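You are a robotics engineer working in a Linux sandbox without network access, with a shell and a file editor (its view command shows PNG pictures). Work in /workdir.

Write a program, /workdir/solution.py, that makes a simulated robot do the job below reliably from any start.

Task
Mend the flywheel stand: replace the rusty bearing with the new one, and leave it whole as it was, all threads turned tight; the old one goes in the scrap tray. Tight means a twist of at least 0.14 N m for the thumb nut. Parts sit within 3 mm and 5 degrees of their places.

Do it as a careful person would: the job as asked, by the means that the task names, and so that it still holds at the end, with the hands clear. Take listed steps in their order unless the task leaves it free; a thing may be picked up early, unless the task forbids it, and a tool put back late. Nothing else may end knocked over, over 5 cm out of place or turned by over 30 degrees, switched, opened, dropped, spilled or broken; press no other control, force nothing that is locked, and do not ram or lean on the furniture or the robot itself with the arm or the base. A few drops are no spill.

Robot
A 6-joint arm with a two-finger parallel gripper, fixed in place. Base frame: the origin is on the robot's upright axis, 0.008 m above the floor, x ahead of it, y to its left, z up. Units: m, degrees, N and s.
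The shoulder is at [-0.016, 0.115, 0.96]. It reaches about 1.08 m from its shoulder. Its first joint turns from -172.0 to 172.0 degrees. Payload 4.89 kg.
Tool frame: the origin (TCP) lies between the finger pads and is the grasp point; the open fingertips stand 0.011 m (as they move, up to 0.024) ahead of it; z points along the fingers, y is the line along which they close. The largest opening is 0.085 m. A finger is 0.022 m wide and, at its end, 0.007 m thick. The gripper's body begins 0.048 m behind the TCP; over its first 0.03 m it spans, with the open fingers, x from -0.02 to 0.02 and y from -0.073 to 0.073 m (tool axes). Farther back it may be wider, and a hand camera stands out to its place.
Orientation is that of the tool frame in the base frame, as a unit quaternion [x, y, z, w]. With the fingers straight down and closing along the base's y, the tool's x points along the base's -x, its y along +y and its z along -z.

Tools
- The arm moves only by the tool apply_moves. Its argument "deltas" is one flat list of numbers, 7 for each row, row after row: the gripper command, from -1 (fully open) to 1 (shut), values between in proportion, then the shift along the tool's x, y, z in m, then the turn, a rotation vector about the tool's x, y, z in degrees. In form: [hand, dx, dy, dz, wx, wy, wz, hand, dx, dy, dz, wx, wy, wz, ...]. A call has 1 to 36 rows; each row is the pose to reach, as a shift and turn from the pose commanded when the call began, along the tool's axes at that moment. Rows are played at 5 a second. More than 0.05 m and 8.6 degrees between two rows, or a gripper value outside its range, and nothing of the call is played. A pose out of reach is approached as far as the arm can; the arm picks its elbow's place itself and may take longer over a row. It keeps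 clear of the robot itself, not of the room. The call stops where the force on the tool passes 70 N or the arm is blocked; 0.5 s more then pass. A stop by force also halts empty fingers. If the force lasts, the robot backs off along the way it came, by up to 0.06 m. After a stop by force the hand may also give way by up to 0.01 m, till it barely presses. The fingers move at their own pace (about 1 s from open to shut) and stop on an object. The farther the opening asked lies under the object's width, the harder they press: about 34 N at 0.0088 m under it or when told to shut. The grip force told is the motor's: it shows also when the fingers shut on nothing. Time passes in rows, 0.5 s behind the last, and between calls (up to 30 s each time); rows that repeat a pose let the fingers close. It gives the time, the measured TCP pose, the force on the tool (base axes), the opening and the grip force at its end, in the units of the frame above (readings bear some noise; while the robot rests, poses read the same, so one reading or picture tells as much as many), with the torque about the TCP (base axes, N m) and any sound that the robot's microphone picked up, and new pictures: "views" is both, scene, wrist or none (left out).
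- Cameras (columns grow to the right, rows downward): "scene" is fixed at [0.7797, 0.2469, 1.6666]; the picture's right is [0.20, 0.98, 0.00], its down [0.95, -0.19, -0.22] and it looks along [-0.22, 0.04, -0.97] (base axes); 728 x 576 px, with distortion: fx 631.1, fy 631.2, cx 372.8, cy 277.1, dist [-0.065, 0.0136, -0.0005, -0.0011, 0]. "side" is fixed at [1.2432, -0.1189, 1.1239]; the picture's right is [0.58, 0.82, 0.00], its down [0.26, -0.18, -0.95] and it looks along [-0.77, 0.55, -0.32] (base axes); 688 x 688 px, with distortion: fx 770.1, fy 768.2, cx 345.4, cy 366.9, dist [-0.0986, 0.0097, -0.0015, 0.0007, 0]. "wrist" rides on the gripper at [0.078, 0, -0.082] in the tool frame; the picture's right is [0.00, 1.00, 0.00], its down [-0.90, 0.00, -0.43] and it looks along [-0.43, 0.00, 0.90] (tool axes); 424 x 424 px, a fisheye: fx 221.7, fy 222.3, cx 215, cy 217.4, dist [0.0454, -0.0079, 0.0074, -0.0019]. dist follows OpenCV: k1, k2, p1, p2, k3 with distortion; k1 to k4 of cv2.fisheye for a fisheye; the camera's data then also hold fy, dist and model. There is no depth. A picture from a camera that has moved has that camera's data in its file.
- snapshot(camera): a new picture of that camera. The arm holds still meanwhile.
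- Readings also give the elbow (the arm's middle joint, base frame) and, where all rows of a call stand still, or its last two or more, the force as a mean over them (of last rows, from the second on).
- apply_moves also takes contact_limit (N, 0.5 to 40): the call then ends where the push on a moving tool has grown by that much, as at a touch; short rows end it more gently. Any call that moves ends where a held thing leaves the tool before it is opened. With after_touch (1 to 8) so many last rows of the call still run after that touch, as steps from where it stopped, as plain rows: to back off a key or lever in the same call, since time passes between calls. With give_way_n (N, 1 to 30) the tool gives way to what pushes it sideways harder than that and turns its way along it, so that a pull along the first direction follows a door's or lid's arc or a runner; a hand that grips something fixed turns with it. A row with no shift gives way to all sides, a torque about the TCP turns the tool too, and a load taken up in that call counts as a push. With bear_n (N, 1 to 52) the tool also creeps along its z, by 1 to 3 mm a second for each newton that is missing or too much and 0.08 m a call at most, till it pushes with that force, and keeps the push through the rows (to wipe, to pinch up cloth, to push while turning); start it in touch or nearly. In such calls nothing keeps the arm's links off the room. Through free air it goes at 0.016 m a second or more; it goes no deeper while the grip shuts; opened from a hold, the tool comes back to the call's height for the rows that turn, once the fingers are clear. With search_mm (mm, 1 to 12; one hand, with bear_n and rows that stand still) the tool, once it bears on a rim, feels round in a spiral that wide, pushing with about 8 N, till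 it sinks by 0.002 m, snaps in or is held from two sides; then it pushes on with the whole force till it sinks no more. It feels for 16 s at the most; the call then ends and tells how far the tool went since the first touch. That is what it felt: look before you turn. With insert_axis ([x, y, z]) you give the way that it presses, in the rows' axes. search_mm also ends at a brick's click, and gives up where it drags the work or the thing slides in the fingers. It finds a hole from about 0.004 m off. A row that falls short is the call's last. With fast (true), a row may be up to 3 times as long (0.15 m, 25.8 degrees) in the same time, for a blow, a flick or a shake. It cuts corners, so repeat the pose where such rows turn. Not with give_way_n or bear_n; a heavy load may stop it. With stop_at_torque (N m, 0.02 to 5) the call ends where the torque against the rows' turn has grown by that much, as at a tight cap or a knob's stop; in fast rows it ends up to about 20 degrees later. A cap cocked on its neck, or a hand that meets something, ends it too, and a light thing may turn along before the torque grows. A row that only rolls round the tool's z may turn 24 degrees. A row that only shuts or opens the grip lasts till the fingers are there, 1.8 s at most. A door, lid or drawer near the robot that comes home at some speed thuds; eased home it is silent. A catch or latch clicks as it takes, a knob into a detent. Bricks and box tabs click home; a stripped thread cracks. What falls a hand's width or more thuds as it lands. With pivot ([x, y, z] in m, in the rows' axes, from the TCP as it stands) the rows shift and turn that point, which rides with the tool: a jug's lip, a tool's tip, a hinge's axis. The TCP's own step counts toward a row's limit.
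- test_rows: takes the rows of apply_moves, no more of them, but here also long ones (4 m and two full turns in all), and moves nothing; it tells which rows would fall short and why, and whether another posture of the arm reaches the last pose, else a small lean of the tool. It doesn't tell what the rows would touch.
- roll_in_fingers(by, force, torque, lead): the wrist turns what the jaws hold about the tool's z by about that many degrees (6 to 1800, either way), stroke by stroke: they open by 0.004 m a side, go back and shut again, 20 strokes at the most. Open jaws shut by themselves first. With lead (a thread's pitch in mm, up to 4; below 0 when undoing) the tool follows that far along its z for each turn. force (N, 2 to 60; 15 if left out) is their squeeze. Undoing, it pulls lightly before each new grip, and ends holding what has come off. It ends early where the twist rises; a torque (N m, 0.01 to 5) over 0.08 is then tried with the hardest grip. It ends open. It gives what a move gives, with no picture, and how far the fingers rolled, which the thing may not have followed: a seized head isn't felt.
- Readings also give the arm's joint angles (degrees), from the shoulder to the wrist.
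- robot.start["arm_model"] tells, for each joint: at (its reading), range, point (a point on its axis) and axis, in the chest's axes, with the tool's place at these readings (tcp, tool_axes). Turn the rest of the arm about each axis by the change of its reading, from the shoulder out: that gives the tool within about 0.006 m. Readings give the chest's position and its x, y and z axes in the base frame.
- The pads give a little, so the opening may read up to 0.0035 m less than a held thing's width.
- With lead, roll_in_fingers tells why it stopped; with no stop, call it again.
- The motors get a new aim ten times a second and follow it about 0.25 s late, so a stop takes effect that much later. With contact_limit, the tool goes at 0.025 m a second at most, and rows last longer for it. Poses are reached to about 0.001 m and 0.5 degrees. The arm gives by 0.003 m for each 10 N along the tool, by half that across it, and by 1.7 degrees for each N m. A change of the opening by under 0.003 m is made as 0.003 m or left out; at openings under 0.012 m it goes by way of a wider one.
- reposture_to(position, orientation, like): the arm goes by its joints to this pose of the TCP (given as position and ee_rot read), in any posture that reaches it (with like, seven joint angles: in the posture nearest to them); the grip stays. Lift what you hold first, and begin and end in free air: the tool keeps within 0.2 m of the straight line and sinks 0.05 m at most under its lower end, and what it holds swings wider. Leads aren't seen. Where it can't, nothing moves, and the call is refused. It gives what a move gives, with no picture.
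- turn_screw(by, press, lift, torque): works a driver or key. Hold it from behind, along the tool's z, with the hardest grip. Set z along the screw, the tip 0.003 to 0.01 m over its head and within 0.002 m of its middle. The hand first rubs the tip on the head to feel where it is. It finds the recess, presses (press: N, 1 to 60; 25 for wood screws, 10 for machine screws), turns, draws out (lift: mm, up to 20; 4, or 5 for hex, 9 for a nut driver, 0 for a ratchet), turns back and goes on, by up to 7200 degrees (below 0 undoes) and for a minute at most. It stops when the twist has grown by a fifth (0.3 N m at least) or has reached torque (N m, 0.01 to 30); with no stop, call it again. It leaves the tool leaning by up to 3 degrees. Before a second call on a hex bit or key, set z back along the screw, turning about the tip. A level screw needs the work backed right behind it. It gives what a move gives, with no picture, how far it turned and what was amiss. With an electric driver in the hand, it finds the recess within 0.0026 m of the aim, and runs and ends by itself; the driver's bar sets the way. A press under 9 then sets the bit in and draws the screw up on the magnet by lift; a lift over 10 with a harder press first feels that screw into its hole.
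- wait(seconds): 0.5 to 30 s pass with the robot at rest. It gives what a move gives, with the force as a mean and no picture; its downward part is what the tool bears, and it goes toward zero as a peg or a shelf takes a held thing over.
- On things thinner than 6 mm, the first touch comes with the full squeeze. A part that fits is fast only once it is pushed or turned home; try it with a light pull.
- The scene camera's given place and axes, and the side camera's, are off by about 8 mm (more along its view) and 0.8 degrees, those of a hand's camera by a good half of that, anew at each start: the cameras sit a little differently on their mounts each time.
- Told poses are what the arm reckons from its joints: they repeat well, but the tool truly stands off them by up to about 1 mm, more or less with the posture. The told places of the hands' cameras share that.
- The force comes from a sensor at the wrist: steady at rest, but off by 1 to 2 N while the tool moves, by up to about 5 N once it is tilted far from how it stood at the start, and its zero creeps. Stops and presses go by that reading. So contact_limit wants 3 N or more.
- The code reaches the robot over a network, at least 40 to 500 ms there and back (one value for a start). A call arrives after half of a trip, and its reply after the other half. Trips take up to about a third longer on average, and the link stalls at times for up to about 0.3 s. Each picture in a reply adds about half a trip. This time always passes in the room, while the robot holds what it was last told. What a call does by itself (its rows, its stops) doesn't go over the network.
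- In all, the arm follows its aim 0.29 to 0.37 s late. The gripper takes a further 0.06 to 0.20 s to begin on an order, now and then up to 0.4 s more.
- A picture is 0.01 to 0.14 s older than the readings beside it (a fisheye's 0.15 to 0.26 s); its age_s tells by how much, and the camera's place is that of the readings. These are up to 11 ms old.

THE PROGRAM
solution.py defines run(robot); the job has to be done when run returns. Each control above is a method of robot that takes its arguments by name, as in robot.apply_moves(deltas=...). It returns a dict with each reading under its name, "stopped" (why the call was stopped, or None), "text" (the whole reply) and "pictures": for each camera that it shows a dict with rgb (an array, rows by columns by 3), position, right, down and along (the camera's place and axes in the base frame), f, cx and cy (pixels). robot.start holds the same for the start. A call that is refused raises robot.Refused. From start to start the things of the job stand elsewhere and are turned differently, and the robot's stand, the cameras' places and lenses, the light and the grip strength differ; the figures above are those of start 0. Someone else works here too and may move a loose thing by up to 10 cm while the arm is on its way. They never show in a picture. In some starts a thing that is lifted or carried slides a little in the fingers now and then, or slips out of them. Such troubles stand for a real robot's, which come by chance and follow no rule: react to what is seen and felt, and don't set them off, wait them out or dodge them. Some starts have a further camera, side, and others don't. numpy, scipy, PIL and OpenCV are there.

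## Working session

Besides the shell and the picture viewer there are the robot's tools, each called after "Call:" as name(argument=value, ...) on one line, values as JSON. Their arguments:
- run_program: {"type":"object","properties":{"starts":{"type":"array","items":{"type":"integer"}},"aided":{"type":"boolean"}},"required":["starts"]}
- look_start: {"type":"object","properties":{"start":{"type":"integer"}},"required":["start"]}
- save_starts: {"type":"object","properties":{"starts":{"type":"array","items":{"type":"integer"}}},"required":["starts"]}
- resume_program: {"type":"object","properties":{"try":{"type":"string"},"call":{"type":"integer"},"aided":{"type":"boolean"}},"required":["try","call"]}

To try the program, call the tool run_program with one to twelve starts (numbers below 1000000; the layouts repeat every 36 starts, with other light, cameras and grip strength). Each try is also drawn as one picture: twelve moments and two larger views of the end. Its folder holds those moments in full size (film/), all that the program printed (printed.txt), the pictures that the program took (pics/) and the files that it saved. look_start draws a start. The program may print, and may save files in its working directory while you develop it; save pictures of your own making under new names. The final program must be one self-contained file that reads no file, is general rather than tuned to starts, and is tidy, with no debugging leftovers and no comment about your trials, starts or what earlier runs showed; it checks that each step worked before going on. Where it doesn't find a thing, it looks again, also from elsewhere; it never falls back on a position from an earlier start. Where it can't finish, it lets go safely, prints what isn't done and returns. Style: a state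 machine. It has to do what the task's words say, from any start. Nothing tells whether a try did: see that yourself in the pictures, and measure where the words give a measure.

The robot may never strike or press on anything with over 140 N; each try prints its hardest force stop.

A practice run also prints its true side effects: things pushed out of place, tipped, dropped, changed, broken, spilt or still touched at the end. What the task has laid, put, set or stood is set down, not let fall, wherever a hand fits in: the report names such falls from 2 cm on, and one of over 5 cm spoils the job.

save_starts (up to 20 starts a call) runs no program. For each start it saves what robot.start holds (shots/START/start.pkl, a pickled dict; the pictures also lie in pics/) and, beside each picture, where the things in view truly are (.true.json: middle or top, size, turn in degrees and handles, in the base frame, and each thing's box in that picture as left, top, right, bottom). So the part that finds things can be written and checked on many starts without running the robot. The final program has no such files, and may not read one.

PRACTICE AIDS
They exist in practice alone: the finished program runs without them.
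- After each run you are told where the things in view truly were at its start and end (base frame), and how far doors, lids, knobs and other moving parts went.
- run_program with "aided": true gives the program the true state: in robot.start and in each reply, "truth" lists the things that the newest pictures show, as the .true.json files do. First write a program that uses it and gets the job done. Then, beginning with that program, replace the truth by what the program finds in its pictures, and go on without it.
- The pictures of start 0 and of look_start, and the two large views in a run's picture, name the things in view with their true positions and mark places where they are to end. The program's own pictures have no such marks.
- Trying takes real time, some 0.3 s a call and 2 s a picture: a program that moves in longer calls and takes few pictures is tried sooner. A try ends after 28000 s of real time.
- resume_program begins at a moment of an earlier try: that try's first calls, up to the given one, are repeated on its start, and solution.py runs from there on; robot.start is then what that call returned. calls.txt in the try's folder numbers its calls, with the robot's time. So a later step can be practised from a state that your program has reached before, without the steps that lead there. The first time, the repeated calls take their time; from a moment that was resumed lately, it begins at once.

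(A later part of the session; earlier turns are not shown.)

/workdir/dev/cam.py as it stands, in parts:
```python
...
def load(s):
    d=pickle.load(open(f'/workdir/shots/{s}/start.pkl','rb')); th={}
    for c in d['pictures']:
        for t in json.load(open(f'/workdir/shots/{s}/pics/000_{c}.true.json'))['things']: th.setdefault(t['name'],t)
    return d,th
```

Call:
run_program(starts=[0,1,3,8,14,16,18,21,23,29,30,32], aided=true)

```text
start 0: the program ran to its end; ended at 44 s after 16 calls; force stops 0; side effects: none; picture: runs/011_start0/film.png
truly, at the start (base frame, m): flywheel stand base middle [0.813, 0.402, 0.791], turned -61.0 degrees; new bearing middle [0.835, 0.176, 0.757], turned 51.0 degrees; brass flywheel middle [0.813, 0.402, 0.8], turned -61.0 degrees; thumb nut middle [0.813, 0.402, 0.826], turned 62.0 degrees; scrap top [0.639, 0.463, 0.756], turned -56.0 degrees; scrap tray middle [0.639, 0.463, 0.761], turned -56.0 degrees
truly, at the end (base frame, m): flywheel stand base middle [0.813, 0.402, 0.791], turned -61.0 degrees; new bearing middle [0.835, 0.176, 0.757], turned 51.0 degrees; brass flywheel middle [0.813, 0.402, 0.8], turned -61.0 degrees; thumb nut middle [0.813, 0.402, 0.826], turned 62.0 degrees; scrap top [0.639, 0.463, 0.756], turned -56.0 degrees; pencil sharpener crank middle [0.911, 0.477, 0.823], turned to 0.0 degrees (shut 0.0, open 360.0); expired gym card middle [0.963, 0.408, 0.797], turned 40.0 degrees; stapler arm middle [0.762, 0.54, 0.793], turned to -0.0 degrees (shut 0.0, open 9.0); pencil clamp middle [0.959, 0.506, 0.86], slid to 0.02 (shut 0.0, open 0.02); expired bus card middle [0.983, 0.385, 0.797], turned 40.0 degrees; stapler middle [0.761, 0.539, 0.768], turned 20.0 degrees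; card rack middle [0.982, 0.386, 0.766], turned -50.0 degrees; expired library card middle [1.003, 0.361, 0.797], turned 40.0 degrees; plywood offcut middle [0.866, 0.569, 0.755], turned 25.0 degrees; scrap tray middle [0.639, 0.463, 0.761], turned -56.0 degrees; filament printer switch middle [0.861, 0.631, 0.786], turned to -11.0 degrees (shut -11.0, open 11.0)
truly, parts that move: pencil sharpener crank turns from 0 (shut) to 360 (open) degrees: 0 at the start, 0 to 0 on the way, 0 at the end; pencil clamp slides from 0 (shut) to 20 (open) mm: 20 at the start, 20 to 20 on the way, 20 at the end; stapler arm turns from 0 (shut) to 9 (open) degrees: -0 at the start, -0 to -0 on the way, -0 at the end; filament printer switch turns from -11 (shut) to 11 (open) degrees: -11 at the start, -11 to -11 on the way, -11 at the end; filament printer start button slides from 0 (shut) to 2 (open) mm: -0 at the start, -0 to -0 on the way, -0 at the end; battery test button slides from 0 (shut) to 2 (open) mm: -0 at the start, -0 to -0 on the way, -0 at the end
start t 0.0 p [0.435  0.4085 1.083 ] yaw -0.0 z [-0.002  0.   ] F [0.0, 0.0, 0.0] T [0.0, 0.0, 0.0] w 0.0852 0.1 None j6 33.5

start 1: the program ran to its end; ended at 41 s after 16 calls; force stops 0; side effects: none; picture: runs/011_start1/film.png
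truly, at the start (base frame, m): flywheel stand base middle [0.251, 0.88, 0.8], turned 13.0 degrees; new bearing middle [0.417, 0.846, 0.765], turned -154.0 degrees; brass flywheel middle [0.251, 0.88, 0.809], turned 13.0 degrees; thumb nut middle [0.251, 0.88, 0.834], turned 94.0 degrees; scrap top [0.108, 0.889, 0.765], turned -11.0 degrees
truly, at the end (base frame, m): flywheel stand base middle [0.251, 0.88, 0.8], turned 13.0 degrees; new bearing middle [0.417, 0.846, 0.765], turned -154.0 degrees; brass flywheel middle [0.251, 0.88, 0.809], turned 13.0 degrees; thumb nut middle [0.251, 0.88, 0.834], turned 94.0 degrees; scrap top [0.108, 0.889, 0.765], turned -11.0 degrees; scrap tray middle [0.108, 0.889, 0.77], turned -11.0 degrees; stapler arm middle [0.171, 1.055, 0.802], turned to -0.0 degrees (shut 0.0, open 9.0); stapler middle [0.17, 1.053, 0.776], turned 69.0 degrees; pencil sharpener crank middle [0.316, 1.126, 0.831], turned to 0.0 degrees (shut 0.0, open 360.0); filament spool middle [0.086, 1.095, 0.78], turned 39.0 degrees; expired gym card middle [0.402, 1.12, 0.805], turned 89.0 degrees; plywood offcut middle [0.217, 1.153, 0.763], turned 74.0 degrees; expired bus card middle [0.43, 1.12, 0.805], turned 89.0 degrees; pencil clamp middle [0.326, 1.181, 0.868], slid to 0.02 (shut 0.0, open 0.02); card rack middle [0.431, 1.12, 0.774], turned -1.0 degrees; expired library card middle [0.463, 1.119, 0.805], turned 89.0 degrees
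truly, parts that move: stapler arm turns from 0 (shut) to 9 (open) degrees: -0 at the start, -0 to -0 on the way, -0 at the end; pencil sharpener crank turns from 0 (shut) to 360 (open) degrees: 0 at the start, 0 to 0 on the way, 0 at the end; pencil clamp slides from 0 (shut) to 20 (open) mm: 20 at the start, 20 to 20 on the way, 20 at the end; filament printer start button slides from 0 (shut) to 2 (open) mm: -0 at the start, -0 to -0 on the way, -0 at the end; filament printer switch turns from -11 (shut) to 11 (open) degrees: -11 at the start, -11 to -11 on the way, -11 at the end
start t 0.0 p [0.078  0.4737 1.0629] yaw -0.0 z [0. 0.] F [0.0, 0.0, 0.0] T [0.0, 0.0, 0.0] w 0.0852 0.0 None j6 71.4

start 3: the program ran to its end; ended at 39 s after 16 calls; force stops 0; side effects: none; picture: runs/011_start3/film.png
truly, at the start (base frame, m): flywheel stand base middle [0.596, 0.623, 0.809], turned -25.0 degrees; new bearing middle [0.758, 0.488, 0.774], turned -179.0 degrees; brass flywheel middle [0.596, 0.623, 0.819], turned -25.0 degrees; thumb nut middle [0.596, 0.623, 0.843], turned -25.0 degrees; scrap top [0.457, 0.731, 0.773], turned -31.0 degrees
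truly, at the end (base frame, m): flywheel stand base middle [0.596, 0.623, 0.809], turned -25.0 degrees; new bearing middle [0.758, 0.488, 0.774], turned -179.0 degrees; brass flywheel middle [0.596, 0.623, 0.819], turned -25.0 degrees; thumb nut middle [0.596, 0.623, 0.843], turned -25.0 degrees; scrap top [0.457, 0.731, 0.773], turned -31.0 degrees; stapler arm middle [0.61, 0.801, 0.809], turned to -0.0 degrees (shut 0.0, open 9.0); scrap tray middle [0.457, 0.731, 0.778], turned -31.0 degrees; stapler middle [0.609, 0.8, 0.785], turned 37.0 degrees; pencil sharpener crank middle [0.771, 0.785, 0.84], turned to 0.0 degrees (shut 0.0, open 360.0); expired gym card middle [0.838, 0.737, 0.821], turned 57.0 degrees; filament spool middle [0.559, 0.88, 0.789], turned 7.0 degrees; plywood offcut middle [0.701, 0.86, 0.773], turned 42.0 degrees; expired bus card middle [0.864, 0.72, 0.821], turned 57.0 degrees; pencil clamp middle [0.808, 0.827, 0.877], slid to 0.02 (shut 0.0, open 0.02); card rack middle [0.866, 0.719, 0.786], turned -33.0 degrees; expired library card middle [0.894, 0.701, 0.821], turned 57.0 degrees
truly, parts that move: stapler arm turns from 0 (shut) to 9 (open) degrees: -0 at the start, -0 to -0 on the way, -0 at the end; pencil sharpener crank turns from 0 (shut) to 360 (open) degrees: 0 at the start, 0 to 0 on the way, 0 at the end; pencil clamp slides from 0 (shut) to 20 (open) mm: 20 at the start, 20 to 20 on the way, 20 at the end; filament printer start button slides from 0 (shut) to 2 (open) mm: -0 at the start, -0 to -0 on the way, -0 at the end; filament printer switch turns from -11 (shut) to 11 (open) degrees: -11 at the start, -11 to -11 on the way, -11 at the end
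start t 0.0 p [0.4455 0.1854 1.0592] yaw -0.0 z [0. 0.] F [0.0, 0.0, 0.0] T [0.0, 0.0, 0.0] w 0.0851 0.1 None j6 7.5

start 8: the program ran to its end; ended at 39 s after 16 calls; force stops 0; side effects: none; picture: runs/011_start8/film.png
truly, at the start (base frame, m): flywheel stand base middle [0.15, 0.875, 0.799], turned 7.0 degrees; new bearing middle [0.36, 0.919, 0.763], turned -69.0 degrees; brass flywheel middle [0.15, 0.875, 0.808], turned 7.0 degrees; thumb nut middle [0.15, 0.875, 0.834], turned 7.0 degrees; scrap top [-0.015, 0.871, 0.762], turned 1.0 degrees
truly, at the end (base frame, m): flywheel stand base middle [0.15, 0.875, 0.799], turned 7.0 degrees; new bearing middle [0.36, 0.919, 0.763], turned -69.0 degrees; brass flywheel middle [0.15, 0.875, 0.808], turned 7.0 degrees; thumb nut middle [0.15, 0.875, 0.834], turned 7.0 degrees; scrap top [-0.015, 0.871, 0.762], turned 1.0 degrees; stapler arm middle [0.069, 1.021, 0.797], turned to -0.0 degrees (shut 0.0, open 9.0); scrap tray middle [-0.015, 0.871, 0.767], turned 1.0 degrees; stapler middle [0.068, 1.02, 0.773], turned 73.0 degrees; pencil sharpener crank middle [0.209, 1.102, 0.829], turned to 0.0 degrees (shut 0.0, open 360.0); filament spool middle [-0.019, 1.056, 0.778], turned 43.0 degrees; expired gym card middle [0.293, 1.101, 0.806], turned 93.0 degrees; plywood offcut middle [0.108, 1.122, 0.761], turned 78.0 degrees; pencil clamp middle [0.215, 1.158, 0.866], slid to 0.02 (shut 0.0, open 0.02); expired bus card middle [0.326, 1.103, 0.806], turned 93.0 degrees; card rack middle [0.324, 1.103, 0.773], turned 3.0 degrees; filament printer switch middle [0.057, 1.156, 0.792], turned to -11.0 degrees (shut -11.0, open 11.0)
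truly, parts that move: stapler arm turns from 0 (shut) to 9 (open) degrees: -0 at the start, -0 to -0 on the way, -0 at the end; pencil sharpener crank turns from 0 (shut) to 360 (open) degrees: 0 at the start, 0 to 0 on the way, 0 at the end; pencil clamp slides from 0 (shut) to 20 (open) mm: 20 at the start, 20 to 20 on the way, 20 at the end; filament printer switch turns from -11 (shut) to 11 (open) degrees: -11 at the start, -11 to -11 on the way, -11 at the end; filament printer start button slides from 0 (shut) to 2 (open) mm: -0 at the start, -0 to -0 on the way, -0 at the end
start t 0.0 p [0.072  0.4501 1.1027] yaw -0.0 z [0. 0.] F [0.0, 0.0, 0.0] T [0.0, 0.0, 0.0] w 0.0851 0.2 None j6 71.1

start 14: the program ran to its end; ended at 39 s after 16 calls; force stops 0; side effects: none; picture: runs/011_start14/film.png
truly, at the start (base frame, m): flywheel stand base middle [0.209, 0.806, 0.801], turned -3.0 degrees; new bearing middle [0.244, 0.694, 0.765], turned -15.0 degrees; brass flywheel middle [0.209, 0.806, 0.811], turned -3.0 degrees; thumb nut middle [0.209, 0.806, 0.837], turned -3.0 degrees; scrap top [0.063, 0.732, 0.764], turned -13.0 degrees; scrap tray middle [0.063, 0.732, 0.769], turned -13.0 degrees
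truly, at the end (base frame, m): flywheel stand base middle [0.209, 0.806, 0.801], turned -3.0 degrees; new bearing middle [0.244, 0.694, 0.765], turned -15.0 degrees; brass flywheel middle [0.209, 0.806, 0.811], turned -3.0 degrees; thumb nut middle [0.209, 0.806, 0.837], turned -3.0 degrees; scrap top [0.063, 0.732, 0.764], turned -13.0 degrees; pencil sharpener crank middle [0.221, 0.985, 0.831], turned to 0.0 degrees (shut 0.0, open 360.0); stapler arm middle [0.077, 0.912, 0.799], turned to -0.0 degrees (shut 0.0, open 9.0); scrap tray middle [0.063, 0.732, 0.769], turned -13.0 degrees; stapler middle [0.076, 0.911, 0.776], turned 70.0 degrees; expired gym card middle [0.304, 0.979, 0.811], turned 90.0 degrees; expired bus card middle [0.335, 0.979, 0.811], turned 90.0 degrees; pencil clamp middle [0.231, 1.039, 0.868], slid to 0.02 (shut 0.0, open 0.02); card rack middle [0.337, 0.979, 0.776], turned 0.0 degrees; expired library card middle [0.37, 0.978, 0.811], turned 90.0 degrees; plywood offcut middle [0.122, 1.01, 0.764], turned 75.0 degrees; filament spool middle [-0.009, 0.951, 0.779], turned 40.0 degrees
truly, parts that move: pencil sharpener crank turns from 0 (shut) to 360 (open) degrees: 0 at the start, 0 to 0 on the way, 0 at the end; pencil clamp slides from 0 (shut) to 20 (open) mm: 20 at the start, 20 to 20 on the way, 20 at the end; stapler arm turns from 0 (shut) to 9 (open) degrees: -0 at the start, -0 to -0 on the way, -0 at the end; filament printer switch turns from -11 (shut) to 11 (open) degrees: -11 at the start, -11 to -11 on the way, -11 at the end; filament printer start button slides from 0 (shut) to 2 (open) mm: -0 at the start, -0 to -0 on the way, -0 at the end; battery test button slides from 0 (shut) to 2 (open) mm: -0 at the start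, -0 to -0 on the way, -0 at the end
start t 0.0 p [0.291  0.4392 1.0181] yaw -0.0 z [0. 0.] F [0.0, 0.0, 0.0] T [0.0, 0.0, 0.0] w 0.0853 0.1 None j6 46.6

start 16: the program ran to its end; ended at 40 s after 16 calls; force stops 0; side effects: none; picture: runs/011_start16/film.png
truly, at the start (base frame, m): flywheel stand base middle [0.886, 0.221, 0.806], turned -81.0 degrees; new bearing middle [0.744, 0.239, 0.773], turned 103.0 degrees; brass flywheel middle [0.886, 0.221, 0.815], turned -81.0 degrees; thumb nut middle [0.886, 0.221, 0.84], turned 2.0 degrees; scrap top [0.685, 0.398, 0.772], turned 179.0 degrees
truly, at the end (base frame, m): flywheel stand base middle [0.886, 0.221, 0.806], turned -81.0 degrees; new bearing middle [0.744, 0.239, 0.773], turned 103.0 degrees; brass flywheel middle [0.886, 0.221, 0.815], turned -81.0 degrees; thumb nut middle [0.886, 0.221, 0.84], turned 2.0 degrees; scrap top [0.685, 0.398, 0.772], turned 179.0 degrees; expired gym card middle [1.027, 0.343, 0.813], turned 37.0 degrees; expired bus card middle [1.047, 0.316, 0.813], turned 37.0 degrees; expired library card middle [1.066, 0.291, 0.813], turned 37.0 degrees; card rack middle [1.046, 0.317, 0.782], turned -53.0 degrees; pencil sharpener crank middle [0.981, 0.412, 0.838], turned to 0.0 degrees (shut 0.0, open 360.0); pencil clamp middle [1.031, 0.438, 0.876], slid to 0.02 (shut 0.0, open 0.02); finisher medal middle [1.13, 0.221, 0.77], turned 37.0 degrees; stapler arm middle [0.836, 0.484, 0.808], turned to -0.0 degrees (shut 0.0, open 9.0); stapler middle [0.835, 0.483, 0.784], turned 17.0 degrees; scrap tray middle [0.685, 0.398, 0.777], turned 179.0 degrees; pencil middle [1.13, 0.409, 0.85], turned -53.0 degrees
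truly, parts that move: pencil sharpener crank turns from 0 (shut) to 360 (open) degrees: 0 at the start, 0 to 0 on the way, 0 at the end; pencil clamp slides from 0 (shut) to 20 (open) mm: 20 at the start, 20 to 20 on the way, 20 at the end; stapler arm turns from 0 (shut) to 9 (open) degrees: -0 at the start, -0 to -0 on the way, -0 at the end; battery test button slides from 0 (shut) to 2 (open) mm: -0 at the start, -0 to -0 on the way, -0 at the end; calculator zero key slides from 0 (shut) to 2 (open) mm: -0 at the start, -0 to -0 on the way, -0 at the end; calculator one key slides from 0 (shut) to 2 (open) mm: -0 at the start, -0 to -0 on the way, -0 at the end; calculator point key slides from 0 (shut) to 2 (open) mm: -0 at the start, -0 to -0 on the way, -0 at the end; calculator four key slides from 0 (shut) to 2 (open) mm: -0 at the start, -0 to -0 on the way, -0 at the end
start t 0.0 p [0.6437 0.0639 1.1229] yaw -0.0 z [0. 0.] F [0.0, 0.0, 0.0] T [0.0, 0.0, 0.0] w 0.0851 0.0 None j6 -7.0

start 18: the program ran to its end; ended at 38 s after 16 calls; force stops 0; side effects: none; picture: runs/011_start18/film.png
truly, at the start (base frame, m): flywheel stand base middle [0.621, 0.412, 0.798], turned -39.0 degrees; new bearing middle [0.806, 0.427, 0.764], turned 170.0 degrees; brass flywheel middle [0.621, 0.412, 0.807], turned -39.0 degrees; thumb nut middle [0.621, 0.412, 0.831], turned -39.0 degrees; scrap top [0.509, 0.547, 0.763], turned -69.0 degrees; scrap tray middle [0.509, 0.547, 0.768], turned -69.0 degrees; stapler arm middle [0.705, 0.582, 0.798], turned to -0.0 degrees (shut 0.0, open 9.0); filament spool middle [0.602, 0.781, 0.822], turned -33.0 degrees; filament spool middle [0.684, 0.674, 0.78], turned -13.0 degrees; stapler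 middle [0.704, 0.582, 0.774], turned 17.0 degrees; filament spool middle [0.602, 0.781, 0.78], turned -53.0 degrees
truly, at the end (base frame, m): flywheel stand base middle [0.621, 0.412, 0.798], turned -39.0 degrees; new bearing middle [0.806, 0.427, 0.764], turned 170.0 degrees; brass flywheel middle [0.621, 0.412, 0.807], turned -39.0 degrees; thumb nut middle [0.621, 0.412, 0.831], turned -39.0 degrees; scrap top [0.509, 0.547, 0.763], turned -69.0 degrees; stapler arm middle [0.705, 0.582, 0.798], turned to -0.0 degrees (shut 0.0, open 9.0); scrap tray middle [0.509, 0.547, 0.768], turned -69.0 degrees; stapler middle [0.704, 0.582, 0.774], turned 17.0 degrees; pencil sharpener crank middle [0.852, 0.512, 0.829], turned to 0.0 degrees (shut 0.0, open 360.0); filament spool middle [0.684, 0.674, 0.78], turned -13.0 degrees; expired gym card middle [0.897, 0.445, 0.805], turned 37.0 degrees; plywood offcut middle [0.811, 0.607, 0.762], turned 22.0 degrees; pencil clamp middle [0.901, 0.539, 0.866], slid to 0.02 (shut 0.0, open 0.02); expired bus card middle [0.919, 0.417, 0.805], turned 37.0 degrees; card rack middle [0.918, 0.418, 0.773], turned -53.0 degrees; expired library card middle [0.938, 0.391, 0.805], turned 37.0 degrees
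truly, parts that move: stapler arm turns from 0 (shut) to 9 (open) degrees: -0 at the start, -0 to -0 on the way, -0 at the end; pencil sharpener crank turns from 0 (shut) to 360 (open) degrees: 0 at the start, 0 to 0 on the way, 0 at the end; pencil clamp slides from 0 (shut) to 20 (open) mm: 20 at the start, 20 to 20 on the way, 20 at the end; filament printer start button slides from 0 (shut) to 2 (open) mm: -0 at the start, -0 to -0 on the way, -0 at the end; filament printer switch turns from -11 (shut) to 11 (open) degrees: -11 at the start, -11 to -11 on the way, -11 at the end
start t 0.0 p [0.3853 0.4696 1.0206] yaw 0.1 z [0. 0.] F [0.0, 0.0, 0.0] T [0.0, 0.0, 0.0] w 0.0852 0.1 None j6 41.5

start 21: the program ran to its end; ended at 44 s after 16 calls; force stops 0; side effects: none; picture: runs/011_start21/film.png
truly, at the start (base frame, m): flywheel stand base middle [0.588, 0.463, 0.806], turned -48.0 degrees; new bearing middle [0.805, 0.365, 0.77], turned 101.0 degrees; brass flywheel middle [0.588, 0.463, 0.816], turned -48.0 degrees; thumb nut middle [0.588, 0.463, 0.843], turned 142.0 degrees; scrap top [0.496, 0.539, 0.769], turned -44.0 degrees; scrap tray middle [0.496, 0.539, 0.774], turned -44.0 degrees; stapler arm middle [0.667, 0.646, 0.804], turned to -0.0 degrees (shut 0.0, open 9.0); stapler middle [0.666, 0.646, 0.78], turned 24.0 degrees; filament spool middle [0.636, 0.735, 0.785], turned -6.0 degrees
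truly, at the end (base frame, m): flywheel stand base middle [0.588, 0.463, 0.806], turned -48.0 degrees; new bearing middle [0.805, 0.365, 0.77], turned 101.0 degrees; brass flywheel middle [0.588, 0.463, 0.816], turned -48.0 degrees; thumb nut middle [0.588, 0.463, 0.843], turned 142.0 degrees; scrap top [0.496, 0.539, 0.769], turned -44.0 degrees; scrap tray middle [0.496, 0.539, 0.774], turned -44.0 degrees; stapler arm middle [0.667, 0.646, 0.804], turned to -0.0 degrees (shut 0.0, open 9.0); stapler middle [0.666, 0.646, 0.78], turned 24.0 degrees; pencil sharpener crank middle [0.82, 0.593, 0.836], turned to 0.0 degrees (shut 0.0, open 360.0); filament spool middle [0.636, 0.735, 0.785], turned -6.0 degrees; expired gym card middle [0.876, 0.527, 0.81], turned 44.0 degrees; plywood offcut middle [0.769, 0.682, 0.768], turned 29.0 degrees; expired bus card middle [0.895, 0.508, 0.81], turned 44.0 degrees; pencil clamp middle [0.866, 0.625, 0.873], slid to 0.02 (shut 0.0, open 0.02); card rack middle [0.896, 0.506, 0.779], turned -46.0 degrees; expired library card middle [0.919, 0.483, 0.81], turned 44.0 degrees
truly, parts that move: stapler arm turns from 0 (shut) to 9 (open) degrees: -0 at the start, -0 to -0 on the way, -0 at the end; pencil sharpener crank turns from 0 (shut) to 360 (open) degrees: 0 at the start, 0 to 0 on the way, 0 at the end; pencil clamp slides from 0 (shut) to 20 (open) mm: 20 at the start, 20 to 20 on the way, 20 at the end; filament printer switch turns from -11 (shut) to 11 (open) degrees: -11 at the start, -11 to -11 on the way, -11 at the end; filament printer start button slides from 0 (shut) to 2 (open) mm: -0 at the start, -0 to -0 on the way, -0 at the end
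start t 0.0 p [0.4679 0.4369 1.0759] yaw -0.0 z [0. 0.] F [0.0, 0.0, 0.0] T [0.0, 0.0, 0.0] w 0.0853 0.1 None j6 34.1

start 23: the program ran to its end; ended at 40 s after 16 calls; force stops 0; side effects: none; picture: runs/011_start23/film.png
truly, at the start (base frame, m): flywheel stand base middle [0.733, 0.568, 0.807], turned -29.0 degrees; new bearing middle [0.896, 0.595, 0.771], turned -100.0 degrees; brass flywheel middle [0.733, 0.568, 0.817], turned -29.0 degrees; thumb nut middle [0.733, 0.568, 0.843], turned 114.0 degrees; scrap top [0.591, 0.66, 0.77], turned -21.0 degrees
truly, at the end (base frame, m): 
start t 0.0 p [0.1834 0.5125 1.1195] yaw -0.0 z [0. 0.] F [0.0, 0.0, 0.0] T [0.0, 0.0, 0.0] w 0.0853 0.0 None j6 61.8

start 29: the program ran to its end; ended at 41 s after 16 calls; force stops 0; side effects: none; picture: runs/011_start29/film.png
truly, at the start (base frame, m): flywheel stand base middle [0.384, 0.738, 0.791], turned 3.0 degrees; new bearing middle [0.527, 0.677, 0.756], turned -73.0 degrees; brass flywheel middle [0.384, 0.738, 0.8], turned 3.0 degrees; thumb nut middle [0.384, 0.738, 0.825], turned -121.0 degrees; scrap top [0.25, 0.742, 0.755], turned 1.0 degrees
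truly, at the end (base frame, m): flywheel stand base middle [0.384, 0.738, 0.791], turned 3.0 degrees; new bearing middle [0.527, 0.677, 0.756], turned -73.0 degrees; brass flywheel middle [0.384, 0.738, 0.8], turned 3.0 degrees; thumb nut middle [0.384, 0.738, 0.825], turned -121.0 degrees; scrap top [0.25, 0.742, 0.755], turned 1.0 degrees; scrap tray middle [0.25, 0.742, 0.76], turned 1.0 degrees; stapler arm middle [0.336, 0.924, 0.789], turned to -0.0 degrees (shut 0.0, open 9.0); stapler middle [0.335, 0.923, 0.766], turned 62.0 degrees; filament spool middle [0.256, 0.974, 0.77], turned 32.0 degrees; expired gym card middle [0.569, 0.963, 0.797], turned 82.0 degrees; expired bus card middle [0.601, 0.959, 0.797], turned 82.0 degrees; card rack middle [0.602, 0.958, 0.766], turned -8.0 degrees; filament printer switch middle [0.348, 1.058, 0.785], turned to -11.0 degrees (shut -11.0, open 11.0); expired library card middle [0.635, 0.954, 0.797], turned 82.0 degrees; filament printer start button middle [0.294, 1.067, 0.785], slid to -0.0 (shut 0.0, open 0.002); filament spool middle [0.123, 0.991, 0.807], turned 12.0 degrees
truly, parts that move: pencil sharpener crank turns from 0 (shut) to 360 (open) degrees: 0 at the start, 0 to 0 on the way, 0 at the end; stapler arm turns from 0 (shut) to 9 (open) degrees: -0 at the start, -0 to -0 on the way, -0 at the end; pencil clamp slides from 0 (shut) to 20 (open) mm: 20 at the start, 20 to 20 on the way, 20 at the end; filament printer switch turns from -11 (shut) to 11 (open) degrees: -11 at the start, -11 to -11 on the way, -11 at the end; filament printer start button slides from 0 (shut) to 2 (open) mm: -0 at the start, -0 to -0 on the way, -0 at the end
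start t 0.0 p [0.557  0.187  1.0831] yaw -0.1 z [0. 0.] F [0.0, 0.0, 0.0] T [0.0, 0.0, 0.0] w 0.0851 0.0 None j6 6.1

start 30: the program ran to its end; ended at 43 s after 16 calls; force stops 0; side effects: none; picture: runs/011_start30/film.png
truly, at the start (base frame, m): flywheel stand base middle [0.208, 0.758, 0.79], turned -16.0 degrees; new bearing middle [0.314, 0.703, 0.755], turned -124.0 degrees; brass flywheel middle [0.208, 0.758, 0.8], turned -16.0 degrees; thumb nut middle [0.208, 0.758, 0.825], turned 120.0 degrees; scrap top [0.057, 0.759, 0.755], turned 7.0 degrees
truly, at the end (base frame, m): flywheel stand base middle [0.208, 0.758, 0.79], turned -16.0 degrees; new bearing middle [0.314, 0.703, 0.755], turned -124.0 degrees; brass flywheel middle [0.208, 0.758, 0.8], turned -16.0 degrees; thumb nut middle [0.208, 0.758, 0.825], turned 120.0 degrees; scrap top [0.057, 0.759, 0.755], turned 7.0 degrees; scrap tray middle [0.057, 0.759, 0.76], turned 7.0 degrees; stapler arm middle [0.143, 0.922, 0.791], turned to -0.0 degrees (shut 0.0, open 9.0); stapler middle [0.142, 0.921, 0.766], turned 66.0 degrees; pencil sharpener crank middle [0.292, 0.986, 0.821], turned to 0.0 degrees (shut 0.0, open 360.0); filament spool middle [0.06, 0.967, 0.772], turned 36.0 degrees; expired gym card middle [0.375, 0.975, 0.8], turned 86.0 degrees; plywood offcut middle [0.194, 1.018, 0.753], turned 71.0 degrees; pencil clamp middle [0.305, 1.04, 0.858], slid to 0.02 (shut 0.0, open 0.02); expired bus card middle [0.405, 0.973, 0.8], turned 86.0 degrees; card rack middle [0.407, 0.973, 0.766], turned -4.0 degrees; filament printer switch middle [0.147, 1.057, 0.784], turned to -11.0 degrees (shut -11.0, open 11.0)
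truly, parts that move: stapler arm turns from 0 (shut) to 9 (open) degrees: -0 at the start, -0 to -0 on the way, -0 at the end; pencil sharpener crank turns from 0 (shut) to 360 (open) degrees: 0 at the start, 0 to 0 on the way, 0 at the end; pencil clamp slides from 0 (shut) to 20 (open) mm: 20 at the start, 20 to 20 on the way, 20 at the end; filament printer switch turns from -11 (shut) to 11 (open) degrees: -11 at the start, -11 to -11 on the way, -11 at the end; filament printer start button slides from 0 (shut) to 2 (open) mm: -0 at the start, -0 to -0 on the way, -0 at the end
start t 0.0 p [-0.2371  0.5329  1.1059] yaw -0.0 z [0. 0.] F [0.0, 0.0, 0.0] T [0.0, 0.0, 0.0] w 0.0852 0.2 None j6 106.4

start 32: the program ran to its end; ended at 47 s after 16 calls; force stops 0; side effects: none; picture: runs/011_start32/film.png
truly, at the start (base frame, m): flywheel stand base middle [0.415, 0.768, 0.801], turned -6.0 degrees; new bearing middle [0.546, 0.731, 0.766], turned -160.0 degrees; brass flywheel middle [0.415, 0.768, 0.811], turned -6.0 degrees; thumb nut middle [0.415, 0.768, 0.838], turned -60.0 degrees; scrap top [0.277, 0.822, 0.766], turned -43.0 degrees
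truly, at the end (base frame, m): flywheel stand base middle [0.415, 0.768, 0.801], turned -6.0 degrees; new bearing middle [0.546, 0.731, 0.766], turned -160.0 degrees; brass flywheel middle [0.415, 0.768, 0.811], turned -6.0 degrees; thumb nut middle [0.415, 0.768, 0.838], turned -60.0 degrees; scrap top [0.277, 0.822, 0.766], turned -43.0 degrees; scrap tray middle [0.277, 0.822, 0.771], turned -43.0 degrees; stapler arm middle [0.387, 0.969, 0.801], turned to -0.0 degrees (shut 0.0, open 9.0); stapler middle [0.386, 0.968, 0.777], turned 58.0 degrees; filament spool middle [0.311, 1.024, 0.781], turned 28.0 degrees; plywood offcut middle [0.451, 1.056, 0.764], turned 63.0 degrees; card rack middle [0.655, 0.983, 0.775], turned -12.0 degrees; filament printer switch middle [0.409, 1.102, 0.795], turned to -11.0 degrees (shut -11.0, open 11.0); filament printer start button middle [0.356, 1.114, 0.795], slid to -0.0 (shut 0.0, open 0.002); filament spool middle [0.179, 1.052, 0.821], turned 8.0 degrees; filament spool middle [0.179, 1.052, 0.781], turned -12.0 degrees; finisher medal middle [0.781, 0.967, 0.764], turned 78.0 degrees
truly, parts that move: stapler arm turns from 0 (shut) to 9 (open) degrees: -0 at the start, -0 to -0 on the way, -0 at the end; pencil sharpener crank turns from 0 (shut) to 360 (open) degrees: 0 at the start, 0 to 0 on the way, 0 at the end; filament printer switch turns from -11 (shut) to 11 (open) degrees: -11 at the start, -11 to -11 on the way, -11 at the end; filament printer start button slides from 0 (shut) to 2 (open) mm: -0 at the start, -0 to -0 on the way, -0 at the end
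start t 0.0 p [-0.1647  0.5298  1.0947] yaw -0.0 z [0. 0.] F [0.0, 0.0, 0.0] T [0.0, 0.0, 0.0] w 0.0851 0.0 None j6 99.5
```

```bash
cd /workdir && ls && ls dev runs v | head -120 && cat dev/exlib.py && cat dev/cam.py && cat dev/e9.py
```

```text
dev
pics
runs
shots
solution.py
start0
summ.py
v
dev:
cam.py
e1.py
e2.py
e3.py
e4.py
e5.py
e6.py
e7.py
e8.py
e9.py
exlib.py
mont.py

runs:
003_start9
004_start9
005_start9
006_start9
007_start9
008_start9
009_start9
010_start9
011_start0
011_start1
011_start14
011_start16
011_start18
011_start21
011_start23
011_start29
011_start3
011_start30
011_start32
011_start8

v:
a.jpg
scenes0.jpg
scenes1.jpg
scenes2.jpg
sides.jpg
import numpy as np, pickle, json
from scipy.spatial.transform import Rotation as Rot
np.set_printoptions(precision=4,suppress=True,linewidth=160)
def down(yaw):
    c,s=np.cos(np.radians(yaw)),np.sin(np.radians(yaw))
    return np.array([[-c,-s,0],[-s,c,0],[0,0,-1.]])
def g_of(w): return float(np.clip(1-2*w/0.085,-1,1))
class Arm:
    def __init__(s,robot):
        s.r=robot; s.g=-1; s.truth={}; s.log=[]; s.take(robot.start,'start'); s.sync()
    def sync(s): s.cp=s.p.copy(); s.cR=s.R.copy()
    def take(s,rep,tag='',full=False):
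        s.rep=rep
        if 'position' in rep:
            s.p=np.array(rep['position']); s.R=Rot.from_quat(rep['ee_rot']).as_matrix()
        for t in rep.get('truth',[]) or []: s.truth[t['name']]=t
        s.log.append((tag,rep))
        if full: print('##',tag,rep['text'],list(rep.keys()))
        elif 'position' in rep:
            print(tag,'t',rep['clock'],'p',s.p,'yaw %.1f'%s.yaw(),'z',s.R[:2,2],'F',rep['force'],'T',rep['torque'],'w',rep['gripper_width'],rep['grasp_force'],rep['stopped'],'j6',rep['joint angles'][-1])
        return rep
    def yaw(s): return np.degrees(np.arctan2(-s.R[1,0],-s.R[0,0]))
    def go(s,p=None,R=None,g=None,step=0.04,astep=8,hold=0,tag='go',full=False,**kw):
        p=s.cp if p is None else np.array(p,float); R=s.cR if R is None else R
        if g is not None: s.g=g
        while True:
            d=s.cR.T@(p-s.cp); w=Rot.from_matrix(s.cR.T@R).as_rotvec(degrees=True)
            n=max(1,int(np.ceil(np.linalg.norm(d)/step)),int(np.ceil(np.linalg.norm(w)/astep)))
            m=min(n,36-hold)
            rows=[[s.g,*(d*k/n),*(w*k/n)] for k in range(1,m+1)]
            rows+=[rows[-1]]*hold
            rep=s.r.apply_moves(deltas=[float(x) for r in rows for x in r],**kw)
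            s.cp=s.cp+s.cR@d*m/n; s.cR=s.cR@Rot.from_rotvec(w*m/n,degrees=True).as_matrix()
            s.take(rep,tag,full)
            if rep['stopped']: s.sync(); return rep
            if m==n: return rep
    def show(s,*names):
        for n,t in s.truth.items():
            if any(k in n for k in names or ('bearing','fly','nut','washer','spacer','scrap')): print('   ',t)
    def save(s): pickle.dump(s.log,open('log.pkl','wb'))
def yaw_of(R): return np.degrees(np.arctan2(-R[1,0],-R[0,0]))
def goj(a,p,j6,**kw):
    """move to p upright with the last joint near j6"""
    p=np.array(p,float)
    j1=np.degrees(np.arctan2(p[1],p[0]-0.06)-np.arcsin(0.134/np.hypot(p[1],p[0]-0.06)))
    y=j1-j6
    ja=a.rep['joint angles'] if 'joint angles' in a.rep else [r for t,r in a.log if 'joint angles' in r][-1]['joint angles']
    y0=ja[0]-ja[-1]
    if abs(y-y0)>150: a.go((a.cp+p)/2,down((y+y0)/2))
    return a.go(p,down(y),**kw)
def fine(a,p,n=3,**kw):
    p=np.array(p,float)
    for i in range(n):
        e=p-a.p
        if np.linalg.norm(e[:2])<0.0003: break
        a.go(a.cp+e,tag='fine')
import numpy as np, cv2, json, pickle
def project(pic,P):
    A=np.array([pic['right'],pic['down'],pic['along']]); q=(np.asarray(P)-pic['position'])@A.T
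    k=pic['dist']
    if pic['model']=='fisheye':
        r=np.hypot(q[...,0],q[...,1])+1e-12; t=np.arctan2(r,q[...,2]); d=t*(1+k[0]*t**2+k[1]*t**4+k[2]*t**6+k[3]*t**8)/r
        x,y=q[...,0]*d,q[...,1]*d
    else:
        a,b=q[...,0]/q[...,2],q[...,1]/q[...,2]; r=a*a+b*b; g=1+k[0]*r+k[1]*r*r+k[4]*r**3
        x=a*g+2*k[2]*a*b+k[3]*(r+2*a*a); y=b*g+k[2]*(r+2*b*b)+2*k[3]*a*b
    return np.stack([pic['f']*x+pic['cx'],pic['fy']*y+pic['cy']],-1)
def load(s):
    d=pickle.load(open(f'/workdir/shots/{s}/start.pkl','rb')); th={}
    for c in d['pictures']:
        for t in json.load(open(f'/workdir/shots/{s}/pics/000_{c}.true.json'))['things']: th.setdefault(t['name'],t)
    return d,th
def run(robot):
    a=Arm(robot); import builtins
    a.take=lambda rep,tag='',full=False:(setattr(a,'rep',rep),a.log.append((tag,rep)),'position' in rep and (setattr(a,'p',np.array(rep['position'])),setattr(a,'R',Rot.from_quat(rep['ee_rot']).as_matrix())),rep)[-1]
    b=a.truth['flywheel stand base']; c=np.array(b['centre'][:2]); z=b['foot_top_z'][0]; o=np.array([0.06,0])
    r=np.linalg.norm(c-o); az=np.arctan2(*(c-o)[::-1])
    lim=lambda z: np.hypot(np.sqrt(0.8165**2-(z+0.2422-0.96)**2)+0.0997,0.134)-0.004
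    rng=np.random.default_rng(int(c[0]*1000))
    for da in (0,0.2,-0.2):
        rr=min(r+0.03,lim(z+0.2)); goj(a,[*(o+rr*np.array([np.cos(az+da),np.sin(az+da)])),z+0.2],0,views='wrist',hold=1,tag='survey')
    c2=c+rng.normal(0,0.003,2)
    for j in (-120,120,0):
        goj(a,[*c2,z+0.125],j,hold=1); a.take(robot.apply_moves(deltas=[-1,0,0,0,0,0,0],views='wrist'),'calib')
    a.go([*c,z+0.12],g=g_of(0.056),hold=2); a.go([*c,z+0.05],contact_limit=4,step=0.004,tag='disc')
    a.go([*c,z+0.125]); a.go(g=g_of(0.014),hold=2); a.go([*c,z+0.095],contact_limit=4,step=0.002,tag='nut'); a.go([*c,z+0.125])
    a.save()
```

View /workdir/start0/pics/000_scene.png

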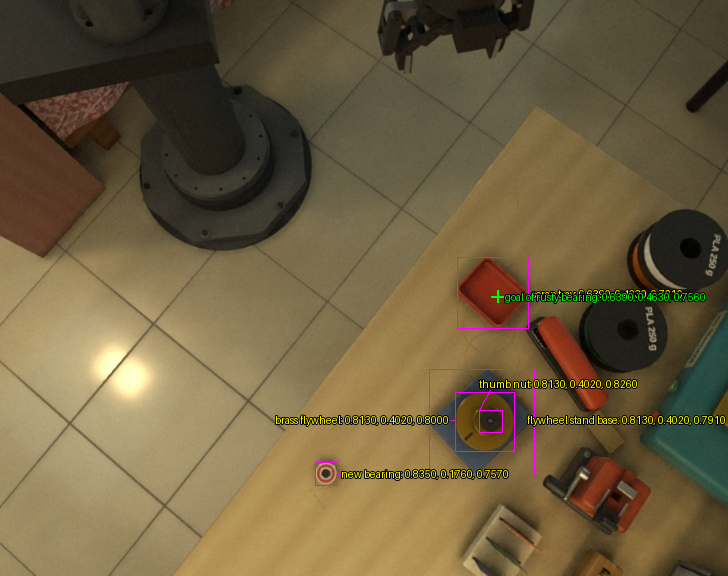

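```bash
cd /workdir && cat dev/mont.py && python -c "
import pickle,numpy as np,cv2
for s in [0,1,3,8,14,16,18,21,23,29,30,32]:
    L=pickle.load(open(f'runs/011_start{s}/log.pkl','rb'))
    print(s,[(t,list(r.get('pictures',{}) or {}),r.get('stopped') and r['stopped'][:20]) for t,r in L if t!='go'])
rows=[]
for s in [0,1,8,23]:
    L=pickle.load(open(f'runs/011_start{s}/log.pkl','rb'))
    ims=[r['pictures']['wrist']['rgb'] for t,r in L if t in('survey','calib')]
    rows.append(np.hstack([ims[i] for i in (0,2,3,5)]))
cv2.imwrite('v/a.jpg',np.vstack(rows)[...,::-1])
"
```

```text
import sys,cv2,numpy as np,os
# usage: mont.py out cols size [crop=x0,y0,x1,y1] [gamma=g] files...
out,cols,size=sys.argv[1],int(sys.argv[2]),int(sys.argv[3]); crop=None; ims=[]; gam=1
for f in sys.argv[4:]:
    if f.startswith('crop='): crop=None if f=='crop=' else list(map(int,f[5:].split(','))); continue
    if f.startswith('gamma='): gam=float(f[6:]); continue
    im=cv2.imread(f)
    if crop: im=im[crop[1]:crop[3],crop[0]:crop[2]]
    k=size/max(im.shape[:2]); im=cv2.resize(im,None,fx=k,fy=k,interpolation=cv2.INTER_CUBIC if k>1 else cv2.INTER_AREA)
    im=((im/255.)**gam*255).astype(np.uint8)
    c=np.zeros((size,size,3),np.uint8); c[:im.shape[0],:im.shape[1]]=im[:size,:size]
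    p=f.split('/'); cv2.putText(c,(p[1][-9:]+' ' if len(p)>2 else '')+p[-1][:-4],(3,14),0,0.45,(0,255,255),1); ims.append(c)
while len(ims)%cols: ims.append(np.zeros_like(ims[0]))
cv2.imwrite(out,np.vstack([np.hstack(ims[i:i+cols]) for i in range(0,len(ims),cols)]))
0 [('start', ['scene', 'wrist', 'side'], None), ('survey', ['wrist'], None), ('survey', ['wrist'], None), ('survey', ['wrist'], None), ('calib', ['wrist'], None), ('calib', ['wrist'], None), ('calib', ['wrist'], None), ('disc', [], 'stopped in row 18: t'), ('nut', [], 'stopped in row 13: t')]
1 [('start', ['scene', 'wrist', 'side'], None), ('survey', ['wrist'], None), ('survey', ['wrist'], None), ('survey', ['wrist'], None), ('calib', ['wrist'], None), ('calib', ['wrist'], None), ('calib', ['wrist'], None), ('disc', [], 'stopped in row 18: t'), ('nut', [], 'stopped in row 13: t')]
3 [('start', ['scene', 'wrist', 'side'], None), ('survey', ['wrist'], None), ('survey', ['wrist'], None), ('survey', ['wrist'], None), ('calib', ['wrist'], None), ('calib', ['wrist'], None), ('calib', ['wrist'], None), ('disc', [], 'stopped in row 18: t'), ('nut', [], 'stopped in row 14: t')]
8 [('start', ['scene', 'wrist', 'side'], None), ('survey', ['wrist'], None), ('survey', ['wrist'], None), ('survey', ['wrist'], None), ('calib', ['wrist'], None), ('calib', ['wrist'], None), ('calib', ['wrist'], None), ('disc', [], 'stopped in row 17: t'), ('nut', [], 'stopped in row 12: t')]
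14 [('start', ['scene', 'wrist', 'side'], None), ('survey', ['wrist'], None), ('survey', ['wrist'], None), ('survey', ['wrist'], None), ('calib', ['wrist'], None), ('calib', ['wrist'], None), ('calib', ['wrist'], None), ('disc', [], 'stopped in row 17: t'), ('nut', [], 'stopped in row 11: t')]
16 [('start', ['scene', 'wrist', 'side'], None), ('survey', ['wrist'], None), ('survey', ['wrist'], None), ('survey', ['wrist'], None), ('calib', ['wrist'], None), ('calib', ['wrist'], None), ('calib', ['wrist'], None), ('disc', [], 'stopped in row 18: t'), ('nut', [], 'stopped in row 14: t')]
18 [('start', ['scene', 'wrist', 'side'], None), ('survey', ['wrist'], None), ('survey', ['wrist'], None), ('survey', ['wrist'], None), ('calib', ['wrist'], None), ('calib', ['wrist'], None), ('calib', ['wrist'], None), ('disc', [], 'stopped in row 18: t'), ('nut', [], 'stopped in row 14: t')]
21 [('start', ['scene', 'wrist', 'side'], None), ('survey', ['wrist'], None), ('survey', ['wrist'], None), ('survey', ['wrist'], None), ('calib', ['wrist'], None), ('calib', ['wrist'], None), ('calib', ['wrist'], None), ('disc', [], 'stopped in row 17: t'), ('nut', [], 'stopped in row 10: t')]
23 [('start', ['scene', 'wrist', 'side'], None), ('survey', ['wrist'], None), ('survey', ['wrist'], None), ('survey', ['wrist'], None), ('calib', ['wrist'], None), ('calib', ['wrist'], None), ('calib', ['wrist'], None), ('disc', [], 'stopped in row 18: t'), ('nut', [], 'stopped in row 11: t')]
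29 [('start', ['scene', 'wrist', 'side'], None), ('survey', ['wrist'], None), ('survey', ['wrist'], None), ('survey', ['wrist'], None), ('calib', ['wrist'], None), ('calib', ['wrist'], None), ('calib', ['wrist'], None), ('disc', [], 'stopped in row 18: t'), ('nut', [], 'stopped in row 12: t')]
30 [('start', ['scene', 'wrist', 'side'], None), ('survey', ['wrist'], None), ('survey', ['wrist'], None), ('survey', ['wrist'], None), ('calib', ['wrist'], None), ('calib', ['wrist'], None), ('calib', ['wrist'], None), ('disc', [], 'stopped in row 18: t'), ('nut', [], 'stopped in row 13: t')]
32 [('start', ['scene', 'wrist', 'side'], None), ('survey', ['wrist'], None), ('survey', ['wrist'], None), ('survey', ['wrist'], None), ('calib', ['wrist'], None), ('calib', ['wrist'], None), ('calib', ['wrist'], None), ('disc', [], 'stopped in row 17: t'), ('nut', [], 'stopped in row 11: t')]
```

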